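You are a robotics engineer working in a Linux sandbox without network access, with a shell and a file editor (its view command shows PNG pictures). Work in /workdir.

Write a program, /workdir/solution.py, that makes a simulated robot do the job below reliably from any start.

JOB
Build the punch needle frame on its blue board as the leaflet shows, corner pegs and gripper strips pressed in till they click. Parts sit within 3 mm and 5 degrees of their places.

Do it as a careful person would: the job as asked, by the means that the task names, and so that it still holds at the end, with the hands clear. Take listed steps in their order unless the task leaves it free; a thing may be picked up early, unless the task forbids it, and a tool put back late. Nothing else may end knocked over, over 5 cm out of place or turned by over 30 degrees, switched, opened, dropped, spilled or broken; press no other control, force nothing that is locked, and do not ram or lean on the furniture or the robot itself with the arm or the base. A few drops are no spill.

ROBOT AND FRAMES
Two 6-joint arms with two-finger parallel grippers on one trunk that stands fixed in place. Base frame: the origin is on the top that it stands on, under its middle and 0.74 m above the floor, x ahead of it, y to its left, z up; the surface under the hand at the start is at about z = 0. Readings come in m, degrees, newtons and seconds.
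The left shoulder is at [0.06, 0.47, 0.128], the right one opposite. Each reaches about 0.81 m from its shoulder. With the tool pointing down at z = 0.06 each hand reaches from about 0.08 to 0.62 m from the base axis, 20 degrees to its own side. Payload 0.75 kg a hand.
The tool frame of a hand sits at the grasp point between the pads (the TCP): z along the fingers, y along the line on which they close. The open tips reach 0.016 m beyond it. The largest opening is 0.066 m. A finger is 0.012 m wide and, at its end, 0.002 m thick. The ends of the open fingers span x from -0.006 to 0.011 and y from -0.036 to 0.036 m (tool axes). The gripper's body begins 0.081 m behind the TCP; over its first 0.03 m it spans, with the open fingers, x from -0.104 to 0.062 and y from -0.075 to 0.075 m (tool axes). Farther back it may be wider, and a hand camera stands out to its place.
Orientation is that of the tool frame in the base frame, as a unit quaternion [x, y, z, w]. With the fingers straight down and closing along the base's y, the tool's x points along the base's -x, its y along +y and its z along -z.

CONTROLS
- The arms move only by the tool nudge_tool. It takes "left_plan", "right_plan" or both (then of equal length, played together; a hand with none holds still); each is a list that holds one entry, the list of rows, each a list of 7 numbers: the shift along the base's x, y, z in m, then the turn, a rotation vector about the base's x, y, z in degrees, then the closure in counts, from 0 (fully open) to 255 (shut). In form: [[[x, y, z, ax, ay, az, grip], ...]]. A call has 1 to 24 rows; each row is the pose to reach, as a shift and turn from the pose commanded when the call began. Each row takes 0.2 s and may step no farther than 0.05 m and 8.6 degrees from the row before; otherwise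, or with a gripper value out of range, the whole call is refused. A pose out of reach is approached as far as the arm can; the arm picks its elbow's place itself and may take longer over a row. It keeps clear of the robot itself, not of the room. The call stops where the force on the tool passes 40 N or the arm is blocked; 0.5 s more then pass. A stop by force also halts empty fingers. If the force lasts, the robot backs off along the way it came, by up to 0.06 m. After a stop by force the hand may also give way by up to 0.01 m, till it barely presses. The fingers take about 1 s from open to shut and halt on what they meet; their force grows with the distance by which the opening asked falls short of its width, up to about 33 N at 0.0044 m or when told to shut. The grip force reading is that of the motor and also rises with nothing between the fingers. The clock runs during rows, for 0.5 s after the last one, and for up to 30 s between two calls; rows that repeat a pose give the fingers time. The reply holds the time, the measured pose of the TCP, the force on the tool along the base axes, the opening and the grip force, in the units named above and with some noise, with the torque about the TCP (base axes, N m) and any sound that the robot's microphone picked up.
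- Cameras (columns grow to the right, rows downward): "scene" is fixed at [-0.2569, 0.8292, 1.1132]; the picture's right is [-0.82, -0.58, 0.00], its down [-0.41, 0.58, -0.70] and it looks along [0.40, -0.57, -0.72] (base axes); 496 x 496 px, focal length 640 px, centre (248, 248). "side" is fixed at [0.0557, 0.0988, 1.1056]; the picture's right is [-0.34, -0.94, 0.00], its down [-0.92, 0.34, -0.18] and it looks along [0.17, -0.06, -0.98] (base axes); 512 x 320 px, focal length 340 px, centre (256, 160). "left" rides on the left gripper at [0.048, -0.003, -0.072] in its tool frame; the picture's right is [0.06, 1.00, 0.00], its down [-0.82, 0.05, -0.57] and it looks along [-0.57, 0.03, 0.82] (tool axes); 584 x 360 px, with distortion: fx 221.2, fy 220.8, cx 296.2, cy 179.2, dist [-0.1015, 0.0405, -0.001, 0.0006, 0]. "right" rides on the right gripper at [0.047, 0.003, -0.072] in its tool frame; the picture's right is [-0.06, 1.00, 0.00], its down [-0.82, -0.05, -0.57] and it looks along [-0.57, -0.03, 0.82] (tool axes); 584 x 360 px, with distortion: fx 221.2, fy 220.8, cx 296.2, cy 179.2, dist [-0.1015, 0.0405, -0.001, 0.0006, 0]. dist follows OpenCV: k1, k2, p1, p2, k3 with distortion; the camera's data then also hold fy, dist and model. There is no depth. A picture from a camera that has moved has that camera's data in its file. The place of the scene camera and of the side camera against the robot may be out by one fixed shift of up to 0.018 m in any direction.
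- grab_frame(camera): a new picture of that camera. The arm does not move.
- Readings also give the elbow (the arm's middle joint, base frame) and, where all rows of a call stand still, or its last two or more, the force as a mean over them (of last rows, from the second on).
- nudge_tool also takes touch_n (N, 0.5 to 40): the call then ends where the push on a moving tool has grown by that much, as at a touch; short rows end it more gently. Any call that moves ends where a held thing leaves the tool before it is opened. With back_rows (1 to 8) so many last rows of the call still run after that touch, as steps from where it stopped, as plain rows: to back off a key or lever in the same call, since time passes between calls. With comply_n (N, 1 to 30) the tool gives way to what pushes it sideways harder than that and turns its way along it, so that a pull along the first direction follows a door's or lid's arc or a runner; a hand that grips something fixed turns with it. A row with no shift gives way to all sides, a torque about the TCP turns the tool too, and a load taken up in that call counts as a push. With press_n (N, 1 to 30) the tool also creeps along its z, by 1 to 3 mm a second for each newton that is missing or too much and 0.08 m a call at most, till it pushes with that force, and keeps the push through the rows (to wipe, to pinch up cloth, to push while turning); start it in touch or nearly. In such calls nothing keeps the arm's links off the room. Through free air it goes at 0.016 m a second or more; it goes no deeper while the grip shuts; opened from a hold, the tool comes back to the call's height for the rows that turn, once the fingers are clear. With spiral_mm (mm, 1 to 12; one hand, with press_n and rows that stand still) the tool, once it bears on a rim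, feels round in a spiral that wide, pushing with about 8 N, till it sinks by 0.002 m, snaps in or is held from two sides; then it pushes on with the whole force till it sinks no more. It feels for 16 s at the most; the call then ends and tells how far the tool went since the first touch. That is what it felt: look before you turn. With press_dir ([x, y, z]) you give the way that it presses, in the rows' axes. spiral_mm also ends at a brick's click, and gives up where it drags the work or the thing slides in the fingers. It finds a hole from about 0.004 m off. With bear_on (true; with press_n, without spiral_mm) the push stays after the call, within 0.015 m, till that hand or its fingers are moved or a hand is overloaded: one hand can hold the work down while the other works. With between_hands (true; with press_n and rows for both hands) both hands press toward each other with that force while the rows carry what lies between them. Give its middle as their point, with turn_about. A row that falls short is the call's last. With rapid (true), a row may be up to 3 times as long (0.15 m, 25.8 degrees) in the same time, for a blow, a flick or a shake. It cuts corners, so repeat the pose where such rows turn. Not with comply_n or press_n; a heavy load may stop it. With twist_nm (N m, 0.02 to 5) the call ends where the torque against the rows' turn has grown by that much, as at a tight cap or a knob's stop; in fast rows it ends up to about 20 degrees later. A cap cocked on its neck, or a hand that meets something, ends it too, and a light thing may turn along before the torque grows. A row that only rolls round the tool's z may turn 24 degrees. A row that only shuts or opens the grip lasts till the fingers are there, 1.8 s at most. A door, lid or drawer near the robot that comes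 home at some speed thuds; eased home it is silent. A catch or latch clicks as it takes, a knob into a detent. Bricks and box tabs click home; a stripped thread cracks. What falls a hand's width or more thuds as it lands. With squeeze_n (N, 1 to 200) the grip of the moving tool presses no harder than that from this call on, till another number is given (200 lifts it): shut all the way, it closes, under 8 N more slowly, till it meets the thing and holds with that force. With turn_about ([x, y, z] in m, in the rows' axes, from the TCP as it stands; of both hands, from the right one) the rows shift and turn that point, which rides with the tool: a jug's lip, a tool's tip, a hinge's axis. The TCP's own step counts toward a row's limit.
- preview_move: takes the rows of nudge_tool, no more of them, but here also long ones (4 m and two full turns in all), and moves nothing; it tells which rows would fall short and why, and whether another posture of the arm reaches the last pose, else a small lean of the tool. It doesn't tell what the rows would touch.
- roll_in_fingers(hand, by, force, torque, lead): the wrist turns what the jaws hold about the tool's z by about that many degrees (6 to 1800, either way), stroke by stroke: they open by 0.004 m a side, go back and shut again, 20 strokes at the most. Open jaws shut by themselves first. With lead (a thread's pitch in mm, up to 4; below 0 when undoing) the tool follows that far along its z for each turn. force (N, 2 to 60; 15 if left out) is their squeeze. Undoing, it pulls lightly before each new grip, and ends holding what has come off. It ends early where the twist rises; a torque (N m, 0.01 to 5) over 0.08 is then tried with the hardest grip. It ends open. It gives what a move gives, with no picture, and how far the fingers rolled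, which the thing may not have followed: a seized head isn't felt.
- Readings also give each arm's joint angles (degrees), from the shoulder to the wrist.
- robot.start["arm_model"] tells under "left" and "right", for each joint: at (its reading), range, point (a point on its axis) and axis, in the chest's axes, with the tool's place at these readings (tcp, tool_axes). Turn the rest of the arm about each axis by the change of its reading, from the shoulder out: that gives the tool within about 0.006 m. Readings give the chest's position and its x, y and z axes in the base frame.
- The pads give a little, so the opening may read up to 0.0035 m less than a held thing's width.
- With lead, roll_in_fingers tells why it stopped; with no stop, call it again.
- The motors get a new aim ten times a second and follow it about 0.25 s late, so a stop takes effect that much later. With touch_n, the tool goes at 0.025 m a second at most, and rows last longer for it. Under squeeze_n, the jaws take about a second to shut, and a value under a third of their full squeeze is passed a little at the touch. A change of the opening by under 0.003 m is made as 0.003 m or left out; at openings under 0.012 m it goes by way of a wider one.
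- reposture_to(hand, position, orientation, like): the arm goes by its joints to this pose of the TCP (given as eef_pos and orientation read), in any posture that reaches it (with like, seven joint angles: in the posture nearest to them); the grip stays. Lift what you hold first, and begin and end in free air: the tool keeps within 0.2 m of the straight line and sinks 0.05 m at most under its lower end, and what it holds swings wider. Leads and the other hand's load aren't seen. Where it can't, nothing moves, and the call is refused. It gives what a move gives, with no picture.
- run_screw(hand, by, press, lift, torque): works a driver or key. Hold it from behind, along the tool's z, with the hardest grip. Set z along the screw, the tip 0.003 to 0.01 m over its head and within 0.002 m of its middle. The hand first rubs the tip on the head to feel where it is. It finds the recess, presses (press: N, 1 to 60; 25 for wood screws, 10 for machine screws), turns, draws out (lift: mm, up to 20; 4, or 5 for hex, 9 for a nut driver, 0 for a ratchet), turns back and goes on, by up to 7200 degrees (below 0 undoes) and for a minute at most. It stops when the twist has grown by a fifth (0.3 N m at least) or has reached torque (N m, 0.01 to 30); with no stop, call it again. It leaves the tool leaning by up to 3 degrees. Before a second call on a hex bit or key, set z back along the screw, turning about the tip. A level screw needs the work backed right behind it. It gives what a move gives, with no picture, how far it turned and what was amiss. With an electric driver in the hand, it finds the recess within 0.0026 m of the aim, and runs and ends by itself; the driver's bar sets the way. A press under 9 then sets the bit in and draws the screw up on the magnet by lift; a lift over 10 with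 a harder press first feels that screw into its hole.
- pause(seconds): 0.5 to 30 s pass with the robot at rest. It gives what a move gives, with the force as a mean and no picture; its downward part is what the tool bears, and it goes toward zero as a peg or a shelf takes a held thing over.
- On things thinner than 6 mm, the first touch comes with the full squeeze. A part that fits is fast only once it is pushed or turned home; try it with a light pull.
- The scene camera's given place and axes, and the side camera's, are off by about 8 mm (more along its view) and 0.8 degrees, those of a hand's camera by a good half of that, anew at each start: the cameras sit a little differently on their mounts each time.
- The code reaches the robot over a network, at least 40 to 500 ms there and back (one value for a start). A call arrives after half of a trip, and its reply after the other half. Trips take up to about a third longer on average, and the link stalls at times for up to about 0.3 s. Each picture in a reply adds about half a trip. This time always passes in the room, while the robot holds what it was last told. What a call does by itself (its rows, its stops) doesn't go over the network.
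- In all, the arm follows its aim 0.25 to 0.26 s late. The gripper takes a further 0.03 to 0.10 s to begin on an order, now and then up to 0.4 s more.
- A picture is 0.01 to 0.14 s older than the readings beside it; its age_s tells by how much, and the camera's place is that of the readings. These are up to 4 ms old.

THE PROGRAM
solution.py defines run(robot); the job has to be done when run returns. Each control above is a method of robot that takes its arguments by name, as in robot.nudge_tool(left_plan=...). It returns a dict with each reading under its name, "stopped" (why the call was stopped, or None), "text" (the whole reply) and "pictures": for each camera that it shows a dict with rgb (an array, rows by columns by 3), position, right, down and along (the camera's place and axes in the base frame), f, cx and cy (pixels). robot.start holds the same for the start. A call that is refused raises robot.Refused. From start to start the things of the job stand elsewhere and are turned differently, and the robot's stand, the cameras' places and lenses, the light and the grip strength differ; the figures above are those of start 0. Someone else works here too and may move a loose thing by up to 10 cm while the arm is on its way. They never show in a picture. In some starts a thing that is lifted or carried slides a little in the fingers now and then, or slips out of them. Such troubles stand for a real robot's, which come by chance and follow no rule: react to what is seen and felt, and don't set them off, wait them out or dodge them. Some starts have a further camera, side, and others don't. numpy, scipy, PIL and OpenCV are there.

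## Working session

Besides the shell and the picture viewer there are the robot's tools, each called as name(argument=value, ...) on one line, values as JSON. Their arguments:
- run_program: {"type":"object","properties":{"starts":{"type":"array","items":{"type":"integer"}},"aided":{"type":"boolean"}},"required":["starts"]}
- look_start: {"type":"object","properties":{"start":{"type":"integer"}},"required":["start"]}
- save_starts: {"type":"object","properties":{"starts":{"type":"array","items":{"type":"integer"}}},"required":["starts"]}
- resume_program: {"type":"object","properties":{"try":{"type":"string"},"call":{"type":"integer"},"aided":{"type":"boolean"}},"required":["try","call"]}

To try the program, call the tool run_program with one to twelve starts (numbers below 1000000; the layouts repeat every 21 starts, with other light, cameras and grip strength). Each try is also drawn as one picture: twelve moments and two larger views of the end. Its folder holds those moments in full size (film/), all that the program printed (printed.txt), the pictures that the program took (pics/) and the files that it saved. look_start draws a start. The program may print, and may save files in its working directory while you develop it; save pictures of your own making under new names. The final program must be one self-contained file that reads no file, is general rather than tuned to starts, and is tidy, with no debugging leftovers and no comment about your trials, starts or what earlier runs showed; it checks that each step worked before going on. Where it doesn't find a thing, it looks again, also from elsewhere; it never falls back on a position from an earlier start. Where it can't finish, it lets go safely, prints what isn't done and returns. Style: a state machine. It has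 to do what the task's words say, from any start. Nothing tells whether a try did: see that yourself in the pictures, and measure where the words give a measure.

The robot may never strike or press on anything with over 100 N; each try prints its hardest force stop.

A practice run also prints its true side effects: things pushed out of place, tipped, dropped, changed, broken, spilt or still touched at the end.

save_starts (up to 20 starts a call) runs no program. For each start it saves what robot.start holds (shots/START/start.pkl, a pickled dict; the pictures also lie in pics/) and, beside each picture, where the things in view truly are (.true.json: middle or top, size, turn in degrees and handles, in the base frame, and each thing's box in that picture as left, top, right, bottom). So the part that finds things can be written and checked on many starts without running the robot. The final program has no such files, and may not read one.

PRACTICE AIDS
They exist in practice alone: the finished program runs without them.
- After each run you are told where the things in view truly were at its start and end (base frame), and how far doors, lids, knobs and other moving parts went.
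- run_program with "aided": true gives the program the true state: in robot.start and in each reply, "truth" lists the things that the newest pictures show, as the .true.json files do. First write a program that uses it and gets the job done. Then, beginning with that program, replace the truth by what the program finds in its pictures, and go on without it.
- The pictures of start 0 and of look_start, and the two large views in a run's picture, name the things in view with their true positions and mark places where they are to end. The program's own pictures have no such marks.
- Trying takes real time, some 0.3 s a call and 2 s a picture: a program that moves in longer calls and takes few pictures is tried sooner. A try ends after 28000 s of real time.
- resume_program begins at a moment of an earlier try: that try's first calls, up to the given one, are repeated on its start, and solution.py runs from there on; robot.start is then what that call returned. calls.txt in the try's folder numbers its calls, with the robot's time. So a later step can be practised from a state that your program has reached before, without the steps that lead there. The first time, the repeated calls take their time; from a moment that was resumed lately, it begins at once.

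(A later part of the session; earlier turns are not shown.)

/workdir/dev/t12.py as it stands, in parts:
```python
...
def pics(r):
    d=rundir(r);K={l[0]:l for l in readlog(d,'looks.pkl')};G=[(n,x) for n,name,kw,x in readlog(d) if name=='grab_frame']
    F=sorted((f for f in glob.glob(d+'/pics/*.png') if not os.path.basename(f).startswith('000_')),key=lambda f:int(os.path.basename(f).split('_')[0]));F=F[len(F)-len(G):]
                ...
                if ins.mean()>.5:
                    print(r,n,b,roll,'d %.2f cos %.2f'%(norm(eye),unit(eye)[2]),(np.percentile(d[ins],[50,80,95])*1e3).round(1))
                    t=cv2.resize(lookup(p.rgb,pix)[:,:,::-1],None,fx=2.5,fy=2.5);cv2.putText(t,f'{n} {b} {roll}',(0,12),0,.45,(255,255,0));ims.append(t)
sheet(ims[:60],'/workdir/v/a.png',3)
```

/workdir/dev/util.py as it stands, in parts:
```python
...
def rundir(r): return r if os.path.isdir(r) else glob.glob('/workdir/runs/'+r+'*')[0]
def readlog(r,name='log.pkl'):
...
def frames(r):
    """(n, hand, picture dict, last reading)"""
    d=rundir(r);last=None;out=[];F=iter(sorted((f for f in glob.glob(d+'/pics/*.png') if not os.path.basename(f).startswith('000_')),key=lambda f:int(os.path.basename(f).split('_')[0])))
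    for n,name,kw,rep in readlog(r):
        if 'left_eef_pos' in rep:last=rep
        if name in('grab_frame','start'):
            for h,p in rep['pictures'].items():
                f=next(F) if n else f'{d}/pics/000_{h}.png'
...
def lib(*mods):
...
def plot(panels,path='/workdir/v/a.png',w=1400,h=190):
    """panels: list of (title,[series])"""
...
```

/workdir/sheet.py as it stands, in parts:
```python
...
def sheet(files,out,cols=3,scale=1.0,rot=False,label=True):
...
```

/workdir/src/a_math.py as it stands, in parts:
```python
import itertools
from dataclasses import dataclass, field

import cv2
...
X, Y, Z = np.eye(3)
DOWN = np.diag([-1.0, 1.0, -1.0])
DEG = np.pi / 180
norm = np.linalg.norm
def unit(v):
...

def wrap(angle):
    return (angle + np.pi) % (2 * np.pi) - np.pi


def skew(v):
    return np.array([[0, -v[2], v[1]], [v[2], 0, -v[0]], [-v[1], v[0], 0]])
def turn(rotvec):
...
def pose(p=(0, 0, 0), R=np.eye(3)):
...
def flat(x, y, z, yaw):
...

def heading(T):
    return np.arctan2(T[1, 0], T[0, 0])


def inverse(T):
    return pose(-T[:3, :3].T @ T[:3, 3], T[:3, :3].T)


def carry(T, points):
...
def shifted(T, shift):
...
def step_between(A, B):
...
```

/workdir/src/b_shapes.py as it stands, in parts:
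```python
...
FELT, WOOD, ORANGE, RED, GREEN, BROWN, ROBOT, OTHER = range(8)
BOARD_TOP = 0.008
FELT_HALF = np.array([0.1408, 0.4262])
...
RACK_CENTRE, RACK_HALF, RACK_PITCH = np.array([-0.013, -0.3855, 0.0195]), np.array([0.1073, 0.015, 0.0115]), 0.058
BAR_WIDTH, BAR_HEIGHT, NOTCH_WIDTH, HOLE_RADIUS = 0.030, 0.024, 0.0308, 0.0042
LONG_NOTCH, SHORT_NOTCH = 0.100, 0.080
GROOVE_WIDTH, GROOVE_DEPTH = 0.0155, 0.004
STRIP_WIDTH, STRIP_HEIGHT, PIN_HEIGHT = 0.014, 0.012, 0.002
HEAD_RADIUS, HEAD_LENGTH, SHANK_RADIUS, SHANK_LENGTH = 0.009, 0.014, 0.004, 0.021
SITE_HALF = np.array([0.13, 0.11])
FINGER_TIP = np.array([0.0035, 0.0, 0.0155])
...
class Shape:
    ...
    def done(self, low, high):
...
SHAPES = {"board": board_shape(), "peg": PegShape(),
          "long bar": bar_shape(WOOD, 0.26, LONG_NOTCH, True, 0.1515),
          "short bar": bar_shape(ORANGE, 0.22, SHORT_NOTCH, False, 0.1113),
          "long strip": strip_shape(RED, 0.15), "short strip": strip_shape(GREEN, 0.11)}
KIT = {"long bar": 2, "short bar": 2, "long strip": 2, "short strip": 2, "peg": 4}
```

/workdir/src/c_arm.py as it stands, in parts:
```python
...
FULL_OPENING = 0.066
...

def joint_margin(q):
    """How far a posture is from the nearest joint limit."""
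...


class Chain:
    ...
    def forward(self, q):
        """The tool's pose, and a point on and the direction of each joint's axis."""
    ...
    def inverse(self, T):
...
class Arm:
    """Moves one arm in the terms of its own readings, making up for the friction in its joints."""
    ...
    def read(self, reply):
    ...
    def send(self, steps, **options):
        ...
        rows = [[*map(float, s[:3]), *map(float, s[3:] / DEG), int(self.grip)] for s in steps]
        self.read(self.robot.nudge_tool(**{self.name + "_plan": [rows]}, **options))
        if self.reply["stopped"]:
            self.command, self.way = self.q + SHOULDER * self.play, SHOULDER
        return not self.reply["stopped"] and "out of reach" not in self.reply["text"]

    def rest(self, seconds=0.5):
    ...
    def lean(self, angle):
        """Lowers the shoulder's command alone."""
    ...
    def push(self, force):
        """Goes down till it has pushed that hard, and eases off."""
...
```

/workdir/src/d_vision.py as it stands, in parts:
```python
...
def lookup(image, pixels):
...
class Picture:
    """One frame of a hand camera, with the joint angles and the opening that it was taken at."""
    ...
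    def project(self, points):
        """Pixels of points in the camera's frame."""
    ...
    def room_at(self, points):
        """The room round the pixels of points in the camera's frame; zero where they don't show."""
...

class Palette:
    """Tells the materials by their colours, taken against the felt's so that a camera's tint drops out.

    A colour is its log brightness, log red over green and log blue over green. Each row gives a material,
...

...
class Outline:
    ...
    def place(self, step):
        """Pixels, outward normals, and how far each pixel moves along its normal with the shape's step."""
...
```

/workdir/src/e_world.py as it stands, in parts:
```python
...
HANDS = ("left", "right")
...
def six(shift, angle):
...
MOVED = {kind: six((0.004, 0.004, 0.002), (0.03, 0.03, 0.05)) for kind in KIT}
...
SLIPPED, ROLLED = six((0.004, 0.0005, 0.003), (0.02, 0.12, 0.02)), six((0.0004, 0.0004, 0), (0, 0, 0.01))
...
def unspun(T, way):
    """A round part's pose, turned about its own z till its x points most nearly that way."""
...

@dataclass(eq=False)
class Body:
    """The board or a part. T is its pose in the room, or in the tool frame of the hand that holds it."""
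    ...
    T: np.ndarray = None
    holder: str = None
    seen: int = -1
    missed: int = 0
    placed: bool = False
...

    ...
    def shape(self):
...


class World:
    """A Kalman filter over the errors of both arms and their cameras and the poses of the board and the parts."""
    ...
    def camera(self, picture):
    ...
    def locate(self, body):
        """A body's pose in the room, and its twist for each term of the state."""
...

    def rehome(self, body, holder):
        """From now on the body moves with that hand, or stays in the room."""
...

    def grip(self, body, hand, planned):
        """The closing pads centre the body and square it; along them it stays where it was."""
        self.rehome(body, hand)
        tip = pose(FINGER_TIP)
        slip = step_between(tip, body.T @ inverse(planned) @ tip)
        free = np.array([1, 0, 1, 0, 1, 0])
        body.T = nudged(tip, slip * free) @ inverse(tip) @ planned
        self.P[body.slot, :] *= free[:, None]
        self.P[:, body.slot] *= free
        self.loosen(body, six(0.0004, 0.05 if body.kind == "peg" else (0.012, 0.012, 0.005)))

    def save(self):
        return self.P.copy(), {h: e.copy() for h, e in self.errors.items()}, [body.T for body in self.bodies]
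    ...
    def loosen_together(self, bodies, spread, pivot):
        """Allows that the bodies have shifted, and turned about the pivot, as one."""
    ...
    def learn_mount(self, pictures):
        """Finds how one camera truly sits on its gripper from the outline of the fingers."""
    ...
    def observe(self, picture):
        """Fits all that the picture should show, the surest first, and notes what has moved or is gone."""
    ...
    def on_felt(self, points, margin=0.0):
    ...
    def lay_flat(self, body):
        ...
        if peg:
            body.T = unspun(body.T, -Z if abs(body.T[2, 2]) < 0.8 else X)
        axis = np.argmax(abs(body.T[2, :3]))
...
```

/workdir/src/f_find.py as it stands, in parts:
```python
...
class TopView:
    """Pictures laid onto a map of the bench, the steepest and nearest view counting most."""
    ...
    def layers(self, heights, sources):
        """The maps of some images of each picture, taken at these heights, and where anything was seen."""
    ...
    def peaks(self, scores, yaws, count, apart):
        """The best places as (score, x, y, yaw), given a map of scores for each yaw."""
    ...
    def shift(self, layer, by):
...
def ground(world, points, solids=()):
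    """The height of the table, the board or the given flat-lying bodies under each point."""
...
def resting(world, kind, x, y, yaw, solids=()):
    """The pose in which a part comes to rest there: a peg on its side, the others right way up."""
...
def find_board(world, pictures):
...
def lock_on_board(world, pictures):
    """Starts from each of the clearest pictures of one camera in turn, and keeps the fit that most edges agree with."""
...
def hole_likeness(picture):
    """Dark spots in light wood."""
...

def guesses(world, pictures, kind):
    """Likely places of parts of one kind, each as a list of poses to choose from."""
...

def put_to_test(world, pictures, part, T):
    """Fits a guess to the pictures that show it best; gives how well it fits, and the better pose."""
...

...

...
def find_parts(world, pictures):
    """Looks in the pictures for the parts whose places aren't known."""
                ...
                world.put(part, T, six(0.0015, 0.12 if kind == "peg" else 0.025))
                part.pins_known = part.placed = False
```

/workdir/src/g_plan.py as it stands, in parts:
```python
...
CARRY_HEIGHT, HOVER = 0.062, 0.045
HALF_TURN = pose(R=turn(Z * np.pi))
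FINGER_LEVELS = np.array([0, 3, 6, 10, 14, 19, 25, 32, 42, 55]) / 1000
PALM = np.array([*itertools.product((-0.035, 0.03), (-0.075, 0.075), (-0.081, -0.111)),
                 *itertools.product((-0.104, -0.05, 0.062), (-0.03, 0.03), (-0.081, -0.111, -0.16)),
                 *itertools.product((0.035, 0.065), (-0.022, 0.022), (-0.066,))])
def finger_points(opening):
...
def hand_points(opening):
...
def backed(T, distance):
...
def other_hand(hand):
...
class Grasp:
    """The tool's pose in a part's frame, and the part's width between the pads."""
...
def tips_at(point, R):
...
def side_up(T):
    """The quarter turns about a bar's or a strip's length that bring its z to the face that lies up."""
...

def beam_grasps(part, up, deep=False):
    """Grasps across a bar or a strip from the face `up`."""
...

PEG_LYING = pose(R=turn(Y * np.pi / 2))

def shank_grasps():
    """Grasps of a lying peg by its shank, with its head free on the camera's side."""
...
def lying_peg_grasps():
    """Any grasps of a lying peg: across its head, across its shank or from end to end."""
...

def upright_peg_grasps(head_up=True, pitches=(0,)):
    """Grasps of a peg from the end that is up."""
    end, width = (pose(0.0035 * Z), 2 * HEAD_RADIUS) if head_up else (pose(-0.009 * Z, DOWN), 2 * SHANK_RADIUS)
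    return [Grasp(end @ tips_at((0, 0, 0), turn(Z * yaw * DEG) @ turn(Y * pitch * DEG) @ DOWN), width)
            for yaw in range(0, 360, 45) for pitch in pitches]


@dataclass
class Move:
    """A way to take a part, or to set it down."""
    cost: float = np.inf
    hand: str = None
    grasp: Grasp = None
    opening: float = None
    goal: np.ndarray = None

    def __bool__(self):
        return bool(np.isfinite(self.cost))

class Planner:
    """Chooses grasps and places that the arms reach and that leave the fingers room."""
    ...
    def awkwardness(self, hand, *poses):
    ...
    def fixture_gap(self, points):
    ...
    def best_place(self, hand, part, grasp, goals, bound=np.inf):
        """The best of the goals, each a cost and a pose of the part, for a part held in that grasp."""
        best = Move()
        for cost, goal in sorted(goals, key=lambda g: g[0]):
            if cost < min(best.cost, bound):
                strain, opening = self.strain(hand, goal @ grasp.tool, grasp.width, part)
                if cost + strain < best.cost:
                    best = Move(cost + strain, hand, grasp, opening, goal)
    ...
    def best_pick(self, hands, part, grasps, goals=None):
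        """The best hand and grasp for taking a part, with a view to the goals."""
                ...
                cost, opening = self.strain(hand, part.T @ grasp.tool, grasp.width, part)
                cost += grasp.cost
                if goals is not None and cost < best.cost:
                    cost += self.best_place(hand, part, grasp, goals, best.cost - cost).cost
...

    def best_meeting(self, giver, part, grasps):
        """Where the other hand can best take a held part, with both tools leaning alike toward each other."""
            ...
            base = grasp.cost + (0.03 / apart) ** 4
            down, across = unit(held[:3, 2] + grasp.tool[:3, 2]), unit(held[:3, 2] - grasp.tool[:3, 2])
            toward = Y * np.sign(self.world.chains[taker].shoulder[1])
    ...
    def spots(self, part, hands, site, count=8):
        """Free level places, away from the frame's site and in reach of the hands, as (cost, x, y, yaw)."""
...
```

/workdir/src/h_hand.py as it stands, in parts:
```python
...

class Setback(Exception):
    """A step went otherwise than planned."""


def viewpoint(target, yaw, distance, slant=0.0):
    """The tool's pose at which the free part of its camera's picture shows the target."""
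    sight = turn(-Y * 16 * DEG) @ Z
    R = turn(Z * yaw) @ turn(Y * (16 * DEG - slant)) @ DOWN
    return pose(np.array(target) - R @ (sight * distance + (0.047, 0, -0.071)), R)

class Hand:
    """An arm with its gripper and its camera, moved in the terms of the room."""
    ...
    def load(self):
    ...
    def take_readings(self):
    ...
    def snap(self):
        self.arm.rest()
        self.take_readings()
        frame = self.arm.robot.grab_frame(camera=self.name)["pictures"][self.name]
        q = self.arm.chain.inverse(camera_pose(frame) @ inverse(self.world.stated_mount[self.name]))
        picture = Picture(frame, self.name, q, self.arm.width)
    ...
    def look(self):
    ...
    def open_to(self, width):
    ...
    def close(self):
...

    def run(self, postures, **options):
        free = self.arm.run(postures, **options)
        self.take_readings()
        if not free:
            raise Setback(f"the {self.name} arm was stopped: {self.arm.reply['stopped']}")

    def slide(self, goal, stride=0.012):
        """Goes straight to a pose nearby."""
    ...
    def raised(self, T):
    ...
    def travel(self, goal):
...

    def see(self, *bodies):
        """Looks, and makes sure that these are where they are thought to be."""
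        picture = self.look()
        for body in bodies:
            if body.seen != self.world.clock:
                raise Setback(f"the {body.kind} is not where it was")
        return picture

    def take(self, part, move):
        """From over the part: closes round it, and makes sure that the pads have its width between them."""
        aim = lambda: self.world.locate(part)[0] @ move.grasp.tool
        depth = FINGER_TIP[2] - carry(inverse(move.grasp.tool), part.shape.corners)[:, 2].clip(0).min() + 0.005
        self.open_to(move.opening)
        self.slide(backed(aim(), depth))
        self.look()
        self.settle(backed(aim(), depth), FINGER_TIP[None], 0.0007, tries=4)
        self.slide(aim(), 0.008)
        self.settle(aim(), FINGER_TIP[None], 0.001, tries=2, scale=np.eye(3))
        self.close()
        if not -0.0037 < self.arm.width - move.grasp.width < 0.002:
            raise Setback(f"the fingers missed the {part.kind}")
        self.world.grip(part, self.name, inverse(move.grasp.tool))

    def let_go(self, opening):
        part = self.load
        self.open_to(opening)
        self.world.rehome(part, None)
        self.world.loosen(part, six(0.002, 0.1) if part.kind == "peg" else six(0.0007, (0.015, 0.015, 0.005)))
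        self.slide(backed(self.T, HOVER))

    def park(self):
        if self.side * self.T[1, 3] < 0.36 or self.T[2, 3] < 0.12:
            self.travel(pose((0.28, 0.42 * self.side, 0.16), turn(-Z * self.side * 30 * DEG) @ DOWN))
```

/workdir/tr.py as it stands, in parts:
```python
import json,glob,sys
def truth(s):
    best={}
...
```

View /workdir/v/a.png

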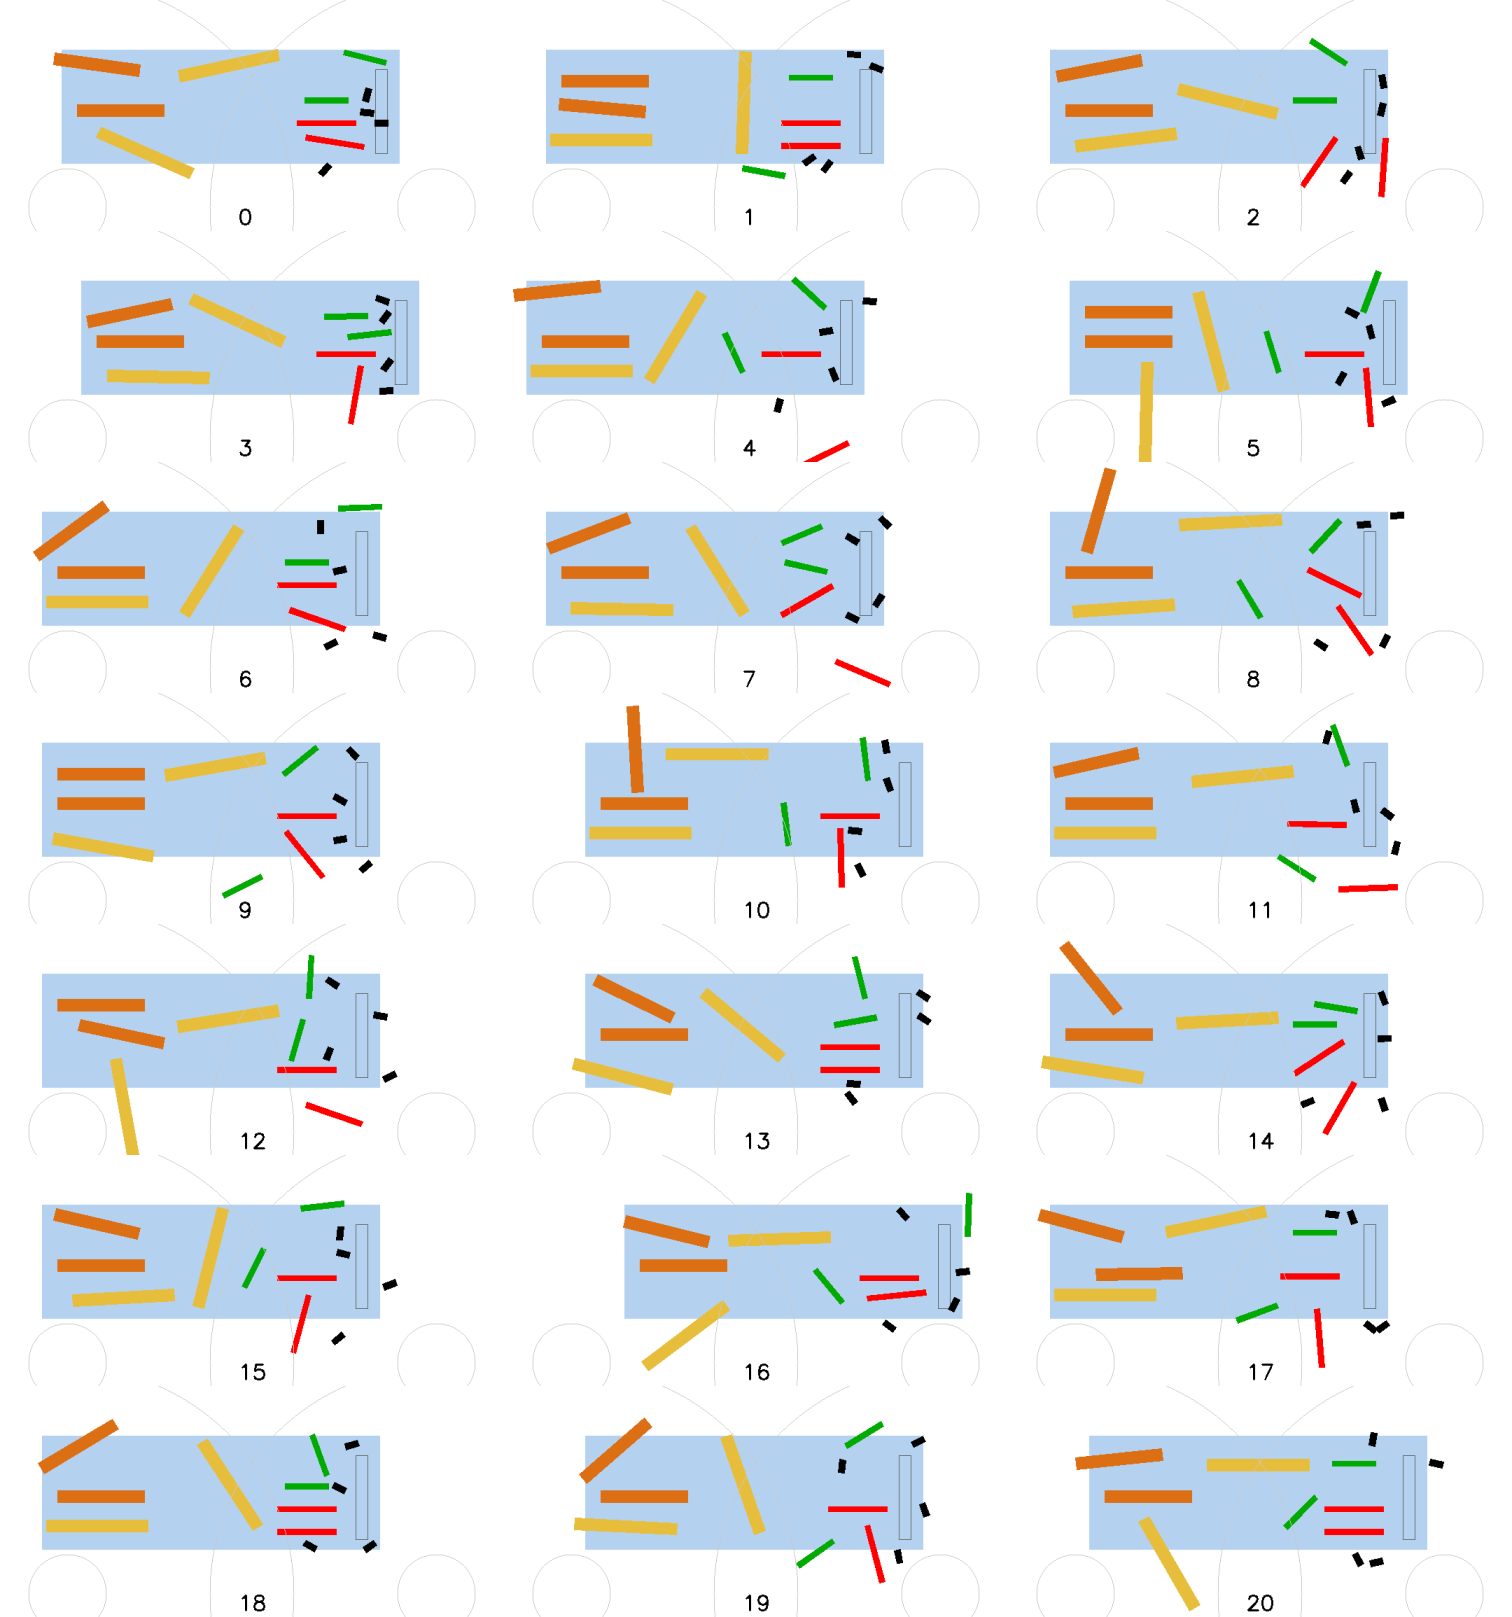

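```bash
cd /workdir/dev; export OMP_NUM_THREADS=1; ls ../runs; cat > t13.py <<'E'
"""spectrum along strip faces"""
from util import *
S=lib();globals().update({k:v for k,v in S.__dict__.items() if k[0]!='_'})
def pics(r):
    d=rundir(r);K={l[0]:l for l in readlog(d,'looks.pkl')};G=[(n,x) for n,name,kw,x in readlog(d) if name=='grab_frame']
    F=sorted((f for f in glob.glob(d+'/pics/*.png') if not os.path.basename(f).startswith('000_')),key=lambda f:int(os.path.basename(f).split('_')[0]));F=F[len(F)-len(G):]
    for (n,x),f in zip(G,F):
        if n in K:
            h=K[n][1];p=Picture(dict(x['pictures'][h],rgb=cv2.imread(f)[:,:,::-1].copy()),h,None,.03);p.camera=K[n][4];yield n,p,K[n]
pan=[];ims=[]
for r in sys.argv[1:]:
  for n,p,k in pics(r):
    for b,px,ag,q in k[2]:
        if 5<=b<=8 and q>.85 and len(px)>60:
            T=k[3][b]
            for roll in (0,90,-90):
                Fc=T@pose(R=turn(X*roll*DEG));eye=carry(inverse(Fc),p.camera[:3,3])
                if unit(eye-Z*.007)[2]<.35 or norm(eye)>.2: continue
                u,v=np.meshgrid(np.arange(-.05,.05,.0005),np.arange(-.005,.0051,.0005));P=np.stack([u,v,u*0+.007],-1)
                pix=p.project(carry(inverse(p.camera)@Fc,P));im=lookup(p.tone,pix).mean(2)
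                d=(im-cv2.blur(im,(21,1)))/im.mean()
                sp=np.sqrt((abs(np.fft.rfft(d*np.hanning(200),axis=1))**2).mean(0))
                i=sp[8:].argmax()+8
                print(r,n,b,roll,'d %.2f cos %.2f'%(norm(eye),unit(eye)[2]),'peak %.1f mm'%(100/i),sp[i].round(2),np.median(sp[8:50]).round(2))
                pan.append((f'{r} {n} {b} {roll}',[sp[:70]]))
                t=cv2.resize(lookup(p.rgb,pix)[:,:,::-1],None,fx=4,fy=4);cv2.putText(t,f'{n} {b} {roll}',(0,12),0,.45,(255,255,0));ims.append(t)
plot(pan[::max(1,len(pan)//10)],'/workdir/v/b.png',w=900,h=120);sheet(ims[::max(1,len(pan)//16)],'/workdir/v/a.png',2)
E
python3 t13.py 025 026 015 | head -70
```

```text
002_start1
004_start0
005_start0
005_start21
006_start1
007_start43
007_start48
007_start53
008_start42
008_start45
008_start50
008_start58
008_start59
008_start61
009_start0
009_start30
010_start30
011_start30
012_start30
013_start30
014_start30
015_start30
016_start30
017_start30
018_start30
019_start30
020_start30
021_start30
022_start30
023_start30
024_start30
025_start30
026_start30
025 354 8 0 d 0.09 cos 1.00 peak 3.6 mm 0.42 0.19
025 354 5 0 d 0.20 cos 0.44 peak 3.6 mm 1.36 0.23
025 354 5 -90 d 0.20 cos 0.88 peak 10.0 mm 0.2 0.06
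025 393 8 0 d 0.11 cos 1.00 peak 3.6 mm 0.56 0.21
026 416 8 0 d 0.14 cos 0.57 peak 3.4 mm 1.87 0.21
026 416 8 90 d 0.14 cos 0.70 peak 8.3 mm 0.28 0.06
```

```bash
cd /workdir/dev; python3 -c "
import cv2,numpy as np
a=cv2.imread('../v/a.png');b=cv2.imread('../v/b.png');w=max(a.shape[1],b.shape[1])
f=lambda x:cv2.copyMakeBorder(x,0,0,0,w-x.shape[1],0)
cv2.imwrite('../v/a.png',np.vstack([f(a),f(b)]))"; cat t6.py
```

```text
from t1 import *
S=lib('a','b','c','d','e','f');globals().update({k:v for k,v in vars(S).items() if not k.startswith('__')})
import t1;t1.__dict__.update({k:v for k,v in vars(S).items() if not k.startswith('__')})
from t2 import RUNS
KIND['corner peg']='peg'
def boot(run):
    W,P=setup(run);V=[]
    for h in HANDS:
        v=[p for p in P if p.hand==h][:9];V+=v
        for p in v: classify(p,0)
        W.learn_mount(v)
    for p in V: p.mask_fingers(W.mount(p.hand));p.camera=W.camera(p)[0]
    find_board(W,V)
    for h in HANDS: lock_on_board(W,[p for p in V if p.hand==h])
    for p in V: W.observe(p)
    find_parts(W,V)
    for p in V: W.observe(p)
    return W,P,V
def compare(W,st):
    o='';sh=np.r_[[W.board.T[:2,3]-t['centre'][:2] for t in truth(st%21) if 'board' in t['name']][0],0]
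    for t in truth(st%21):
        if 'board' in t['name']: o+=f" board {((W.board.T[:2,3]-t['centre'][:2])*1e3).round(1)} {heading(W.board.T)/DEG:.1f}"
        if t['name'] not in KIND: continue
        k=KIND[t['name']];c=lambda b:carry(b.T,Z*-.0035 if k=='peg' else Z*0);B=[b for b in W.parts if b.kind==k and b.T is not None]
        d=min([norm(c(b)-t['centre']-sh) for b in B]+[9]);o+=f' {k[0]}{k.split()[-1][0]}:{d*1e3:.1f}'+('<<<' if d>.004 else '')
    return o
if __name__=='__main__':
  for run in sys.argv[1:] or RUNS:
    t0=time.time();W,P,V=boot(run);st=int(rundir(run).split('start')[-1]);print(run[-2:],round(time.time()-t0),compare(W,st),[b.missed for b in W.bodies if b.missed])
    for p in P:
        if p not in V: classify(p,0);W.observe(p)
    print('     ',compare(W,st),[b.missed for b in W.bodies if b.missed],flush=True)
    for p in P: p.chances=None;p.tone=None
    pickle.dump((W,P),open(f'/tmp/solved_{run}.pkl','wb'))
```

View /workdir/v/a.png

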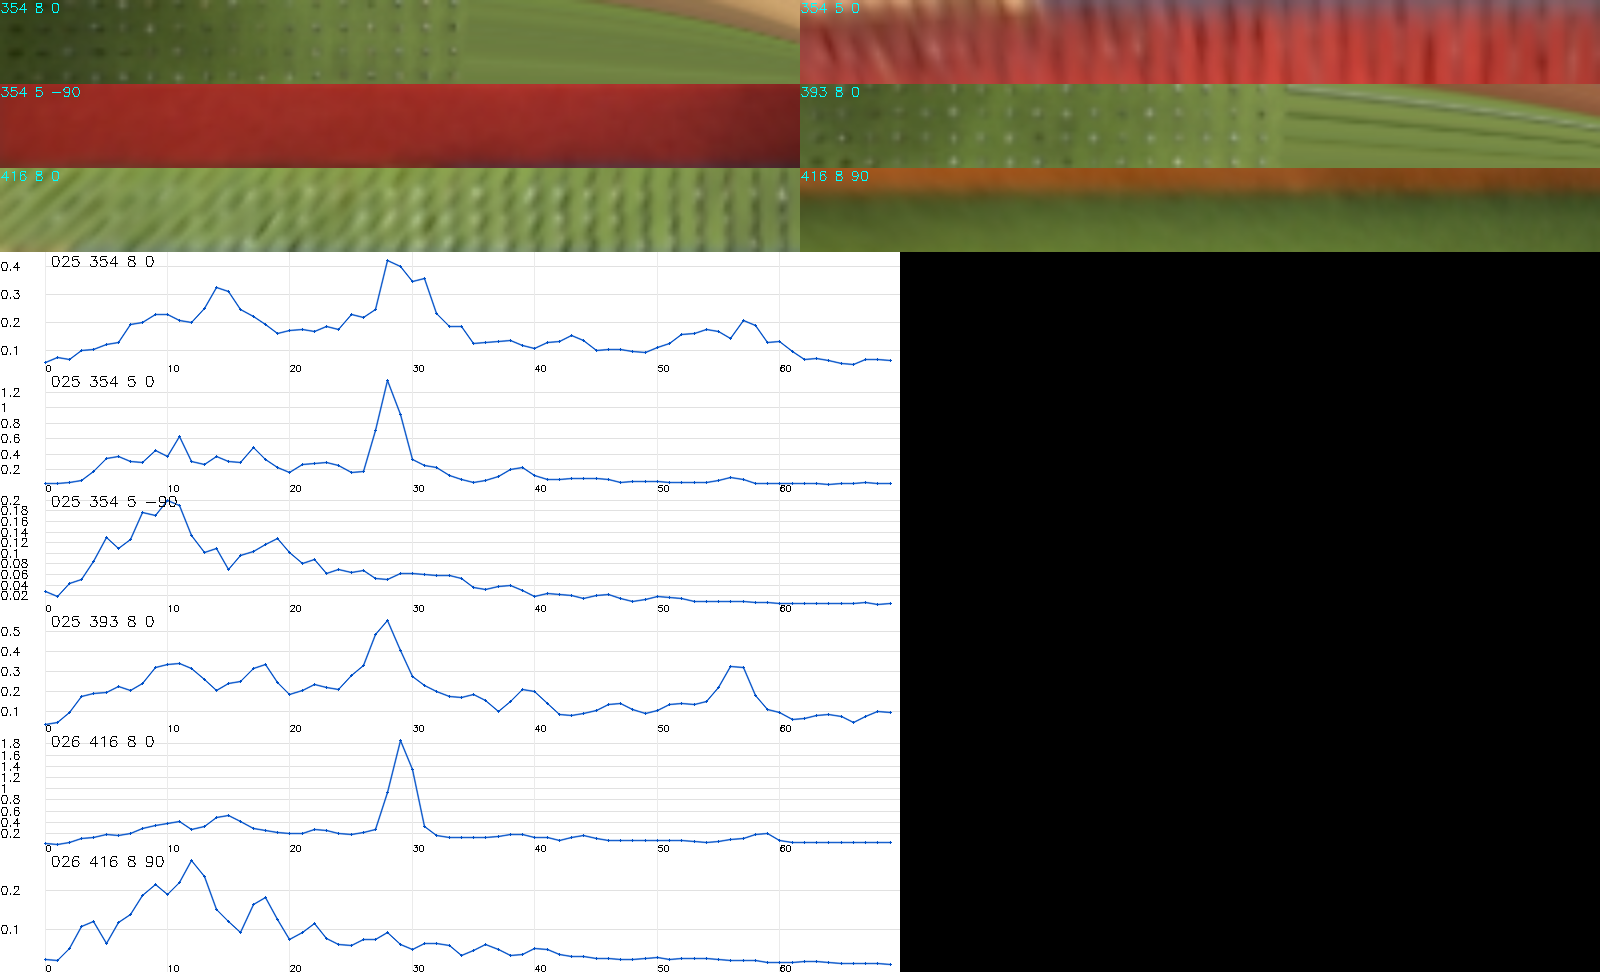

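```bash
cd /workdir; cp -r src /tmp/src_bak2; python3 - <<'E'
import re
def sub(f,a,b,n=1):
    s=open(f).read();assert s.count(a)>=1,(f,a);open(f,'w').write(s.replace(a,b) if n==0 else s.replace(a,b,n))
sub('src/a_math.py','from dataclasses import dataclass, field\n','from dataclasses import dataclass, field, replace\nfrom functools import partial\n')
sub('src/a_math.py','def heading(T):\n    return np.arctan2(T[1, 0], T[0, 0])\n','def heading(T):\n    return np.arctan2(T[1, 0], T[0, 0])\n\n\ndef levelled(T):\n    return flat(*T[:3, 3], heading(T))\n')
sub('src/a_math.py','def wrap(angle):\n    return (angle + np.pi) % (2 * np.pi) - np.pi\n\n\n','')
sub('src/b_shapes.py','STRIP_WIDTH, STRIP_HEIGHT, PIN_HEIGHT = 0.014, 0.012, 0.002','STRIP_WIDTH, STRIP_HEIGHT, PIN_PITCH = 0.014, 0.012, 0.0035')
# arm
sub('src/c_arm.py','def joint_margin(q):','class Setback(Exception):\n    """A step went otherwise than planned."""\n\n\ndef joint_margin(q):')
sub('src/c_arm.py','''        self.read(self.robot.nudge_tool(**{self.name + "_plan": [rows]}, **options))
''','''        try:
            self.read(self.robot.nudge_tool(**{self.name + "_plan": [rows]}, **options))
        except self.robot.Refused as refusal:
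            raise Setback(f"a move of the {self.name} arm was refused") from refusal
''')
# vision: ribs
sub('src/d_vision.py','''

class Palette:''','''
    def ribbing(self, shape, T):
        """How strongly the face of a strip that lies toward T's z is ribbed by pins; zero where it doesn't show."""
        along, across = np.meshgrid(np.arange(-100, 100) * 0.0005, np.arange(-10, 11) * 0.0005)
        local = carry(inverse(self.camera) @ T, np.dstack([along, across, np.full_like(along, STRIP_WIDTH / 2)]))
        pixels = self.project(local)
        shown = (self.room_at(local) > 3) & (lookup(self.chances[shape.stuff], pixels) > 60)
        window = np.hanning(200) * cv2.blur(shown.astype(float), (21, 1)) ** 2 * (self.room_at(local) > 3)
        if unit(carry(inverse(T), self.camera[:3, 3]) - Z * STRIP_WIDTH / 2)[2] < 0.35 or window.mean() < 0.1:
            return 0.0
        tone = lookup(self.tone, pixels).mean(2)
        waves = np.exp(2j * np.pi * np.outer(along[0], np.linspace(0.93, 1.07, 7) / PIN_PITCH))
        power = abs((tone / cv2.blur(tone, (21, 1)) - 1) * window @ waves) ** 2
        return np.median(np.sqrt(power.reshape(3, 7, -1).mean(1).max(1))) / window.sum(1).mean()


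class Palette:''')
# world
sub('src/e_world.py','''    seen: int = -1
''','''    last_place: np.ndarray = None
    seen: int = -1
''')
sub('src/e_world.py','''    def rehome(self, body, holder):''','''    def forget(self, body):
        body.last_place = self.locate(body)[0][:3, 3]
        body.T, body.holder, body.missed, body.placed, body.failed_grasps = None, None, 0, False, []

    def loose_parts(self):
        return [part for part in self.parts if part.T is not None and not part.holder and not part.placed]

    def rehome(self, body, holder):''')
sub('src/e_world.py','''        self.rehome(body, hand)
        tip = pose(FINGER_TIP)
''','''        self.rehome(body, hand)
        tip = pose(FINGER_TIP)
        if body.kind == "peg":
            body.T = unspun(body.T, planned[:3, 0])
''')
sub('src/e_world.py','''        self.loosen(body, six(0.0004, 0.05 if body.kind == "peg" else (0.012, 0.012, 0.005)))
''','''        self.loosen(body, six(0.0004, 0.05 if body.kind == "peg" else (0.012, 0.012, 0.005)))
        body.placed = False
''')
sub('src/e_world.py','''@dataclass(eq=False)
class Body:''','''def hanging(T, down):
    """A peg's pose with its x toward `down`, unless the peg itself points that way."""
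    return unspun(T, down if abs(T[:3, 2] @ down) < 0.9 else X)


@dataclass(eq=False)
class Body:''')
sub('src/e_world.py','body.T = unspun(body.T, -Z if abs(body.T[2, 2]) < 0.8 else X)','body.T = hanging(body.T, -Z)')
# find
s=open('src/f_find.py').read()
a=s.index('def guesses');b=s.index('def put_to_test')
s=s[:a]+'''def peg_guesses(world, top, solids):
    (brown,), _ = top.layers(ground(world, top.points, solids) + 0.008, lambda p: [p.chances[BROWN]])
    outline = [(0, HEAD_LENGTH, HEAD_RADIUS), (-SHANK_LENGTH, 0, SHANK_RADIUS)]
    places = [[world.board.T @ pose(RACK_CENTRE + ((i - 1.5) * RACK_PITCH, 0, RACK_HALF[2]))] for i in range(4)]
    for bar, end in itertools.product(solids, (SHORT_NOTCH, -SHORT_NOTCH)):
        if bar.kind == "short bar" and bar.placed:
            places.append([bar.T @ pose((end, 0, BAR_HEIGHT / 2 + proud)) for proud in (0, 0.005, 0.01, 0.015)])
    for score, x, y, yaw in top.peaks(lambda a: top.slide(brown, outline, a, 0.007), np.arange(0, 360, 15) * DEG, 10, 0.008):
        if score > 0.2:
            lying = resting(world, "peg", x, y, yaw, solids)
            head = carry(lying, Z * HEAD_LENGTH / 2)
            places.append([pose(head, turn(Z * a * DEG)) @ pose(-head) @ lying for a in (0, 45, -45, 90, -90, 135, -135, 180)]
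                          + [pose(head + Z * (HEAD_LENGTH - HEAD_RADIUS), DOWN)])
    return places


def guesses(world, pictures, kind):
    """Likely places of parts of one kind, each as a list of poses to choose from."""
    top, shape = TopView(pictures), SHAPES[kind]
    solids = [b for b in world.bodies if b.T is not None and not b.holder and b.kind in ("board", "long bar", "short bar")]
    if kind == "peg":
        return peg_guesses(world, top, solids)
    heights = ground(world, top.points) + 0.013 if "bar" in kind else ground(world, top.points, solids) + 0.008
    outline = [(shape.low[0], shape.high[0], shape.high[1])]
    (colour, holes), seen = top.layers(heights, lambda p: [p.chances[shape.stuff], hole_likeness(p) if kind == "long bar" else p.room * 0])
    if kind == "long bar":
        rack = (abs(carry(inverse(world.board.T), top.points) - RACK_CENTRE)[..., :2] < RACK_HALF[:2] + 0.008).all(-1)
        colour = np.where(seen & ~rack & world.on_felt(top.points, 0.004), colour, 0.1)
        holes = cv2.dilate(np.where(rack, 0, holes).astype(np.float32), np.ones((5, 5)))

    def scores(yaw):
        score = top.slide(colour, outline, yaw, 0.012)
        if kind == "long bar":
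            half = turn(Z * yaw)[:2, 0] * LONG_NOTCH
            score += 0.6 * np.minimum(top.shift(holes, half), top.shift(holes, -half))
        return score

    def poses(x, y, yaw):
        low, high = resting(world, kind, x, y, yaw), resting(world, kind, x, y, yaw, solids)
        levels = [low] if np.allclose(low, high) else [low, high] if "bar" in kind else [high, shifted(high, -Z * GROOVE_DEPTH), low]
        return [T @ pose(R=turn(X * roll * DEG)) for roll in ((0, 90, -90, 180) if "bar" in kind else (0,)) for T in levels]

    return [poses(*place) for score, *place in top.peaks(scores, np.arange(0, 180, 3) * DEG, 6, 0.012) if score > 0.2]


'''+s[b:]
s=s.replace("part.pins_known = part.placed = False","part.pins_known = False")
open('src/f_find.py','w').write(s)
E
python3 - <<'E'
f='/workdir/src/g_plan.py';s=open(f).read()
a=s.index('def beam_grasps');b=s.index('PEG_LYING =')
s=s[:a]+'''def beam_grasps(part, up, best_at=0.0):
    """Grasps across a bar or a strip from the face `up`, best that far from its middle."""
    length, width, height = abs(up[:3, :3].T @ part.shape.high)
    depth, reach = 0.015 if "bar" in part.kind else 0.005, min(length - 0.012, 0.06)
    return [Grasp(up @ tips_at((along, 0, height - depth), turn(Z * flip) @ turn(Y * pitch * DEG) @ DOWN), 2 * width,
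                  abs(abs(along) - best_at) * (40 if "bar" in part.kind else 70) + abs(pitch) / 20)
            for along in np.linspace(-reach, reach, 7) for flip in (0, np.pi) for pitch in (0, 15, -15, 30, -30)]


'''+s[b:]
s=s.replace('''def upright_peg_grasps(head_up=True, pitches=(0,)):
    """Grasps of a peg from the end that is up."""
    end, width = (pose(0.0035 * Z), 2 * HEAD_RADIUS) if head_up else (pose(-0.009 * Z, DOWN), 2 * SHANK_RADIUS)
    return [Grasp(end @ tips_at((0, 0, 0), turn(Z * yaw * DEG) @ turn(Y * pitch * DEG) @ DOWN), width)
            for yaw in range(0, 360, 45) for pitch in pitches]
''','''def upright_peg_grasps(head_up=True, pitches=(0,)):
    """Grasps of a peg from the end that is up."""
    end, width = (pose(0.0035 * Z), 2 * HEAD_RADIUS) if head_up else (pose(-0.009 * Z, DOWN), 2 * SHANK_RADIUS)
    return [Grasp(end @ tips_at((0, 0, 0), turn(Z * yaw * DEG) @ turn(Y * pitch * DEG) @ DOWN), width)
            for yaw in range(0, 360, 45) for pitch in pitches]


def any_grasps(part):
    """Grasps for moving a part as it lies."""
    if part.kind != "peg":
        return beam_grasps(part, side_up(part.T))
    return lying_peg_grasps() if abs(part.T[2, 2]) < 0.9 else upright_peg_grasps(part.T[2, 2] > 0, (40, -40))


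def fingertip_presses(part):
    """Poses of the shut fingers on the middle of a part's top."""
    return [Grasp(tips_at(Z * part.shape.high[2], turn(Z * yaw * DEG) @ DOWN), 0.0) for yaw in range(0, 360, 45)]
''')
s=s.replace('''    """A way to take a part, or to set it down."""''','''    """A way to take a part, to set it down or to look at it."""''')
s=s.replace('''        best = Move()
        for cost, goal in sorted(goals, key=lambda g: g[0]):
''','''        best = Move()
        if part.kind == "peg":
            grasp = replace(grasp, tool=inverse(hanging(inverse(grasp.tool), Z)))
        for cost, goal in sorted(goals, key=lambda g: g[0]):
''')
s=s.replace('''                cost += grasp.cost
                if goals''','''                cost += grasp.cost + 1.5 * sum(np.allclose(grasp.tool, tool) for tool in part.failed_grasps)
                if goals''')
a=s.index('    def best_meeting');b=s.index('            down, across =')
s=s[:a]+'''    def best_view(self, target, distance, facing=Z):
        """The best hand and pose for looking at the target from about that side."""
        best = Move()
        for aside, yaw, pitch, roll in itertools.product((0 * Z, X, -X, Y, -Y, Z), range(0, 360, 30), (16, 0, -15, -30, 30), (0, 20, -20)):
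            way, R = unit(facing + 0.4 * aside), turn(Z * yaw * DEG) @ turn(Y * pitch * DEG) @ turn(X * roll * DEG) @ DOWN
            off_sight = (-way @ R - SIGHT) / (0.2, 0.6, 0.4)
            cost = norm(aside) + off_sight @ off_sight + abs(roll) / 50
            for hand in HANDS if cost < min(best.cost, 3) else ():
                T = pose(target + way * distance - R @ CAMERA_PLACE, R)
                total = cost + self.awkwardness(hand, T)
                if total < best.cost:
                    points = carry(T, hand_points(FULL_OPENING))
                    if points[:, 2].min() > 0.045 and self.fixture_gap(points).min() > 0.01:
                        best = Move(total, hand, goal=T)
        return best

    def best_meeting(self, part, grasps):
        """Where the other hand can best take a held part, with both tools leaning alike toward each other."""
        giver, taker, held, best = part.holder, other_hand(part.holder), inverse(part.T), Move()
        points = hand_points(0.03)
        for grasp in sorted(grasps, key=lambda g: g.cost):
            palms = norm(carry(held, PALM)[:, None] - carry(grasp.tool, points), axis=2).min()
            fingers = norm(carry(held, finger_points(part.width))[:, None]
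                           - carry(grasp.tool, np.vstack([finger_points(grasp.width + spare) for spare in (0, 0.016)])), axis=2).min()
            base = grasp.cost + (0.03 / palms) ** 4 + (0.006 / fingers) ** 4
            if base > min(best.cost, 12):
                continue
'''+s[b:]
s=s.replace('''HALF_TURN = pose(R=turn(Z * np.pi))
''','''HALF_TURN = pose(R=turn(Z * np.pi))
CAMERA_PLACE, SIGHT = np.array([0.047, 0, -0.071]), turn(-Y * 16 * DEG) @ Z
''')
open(f,'w').write(s)
f='/workdir/src/e_world.py';s=open(f).read()
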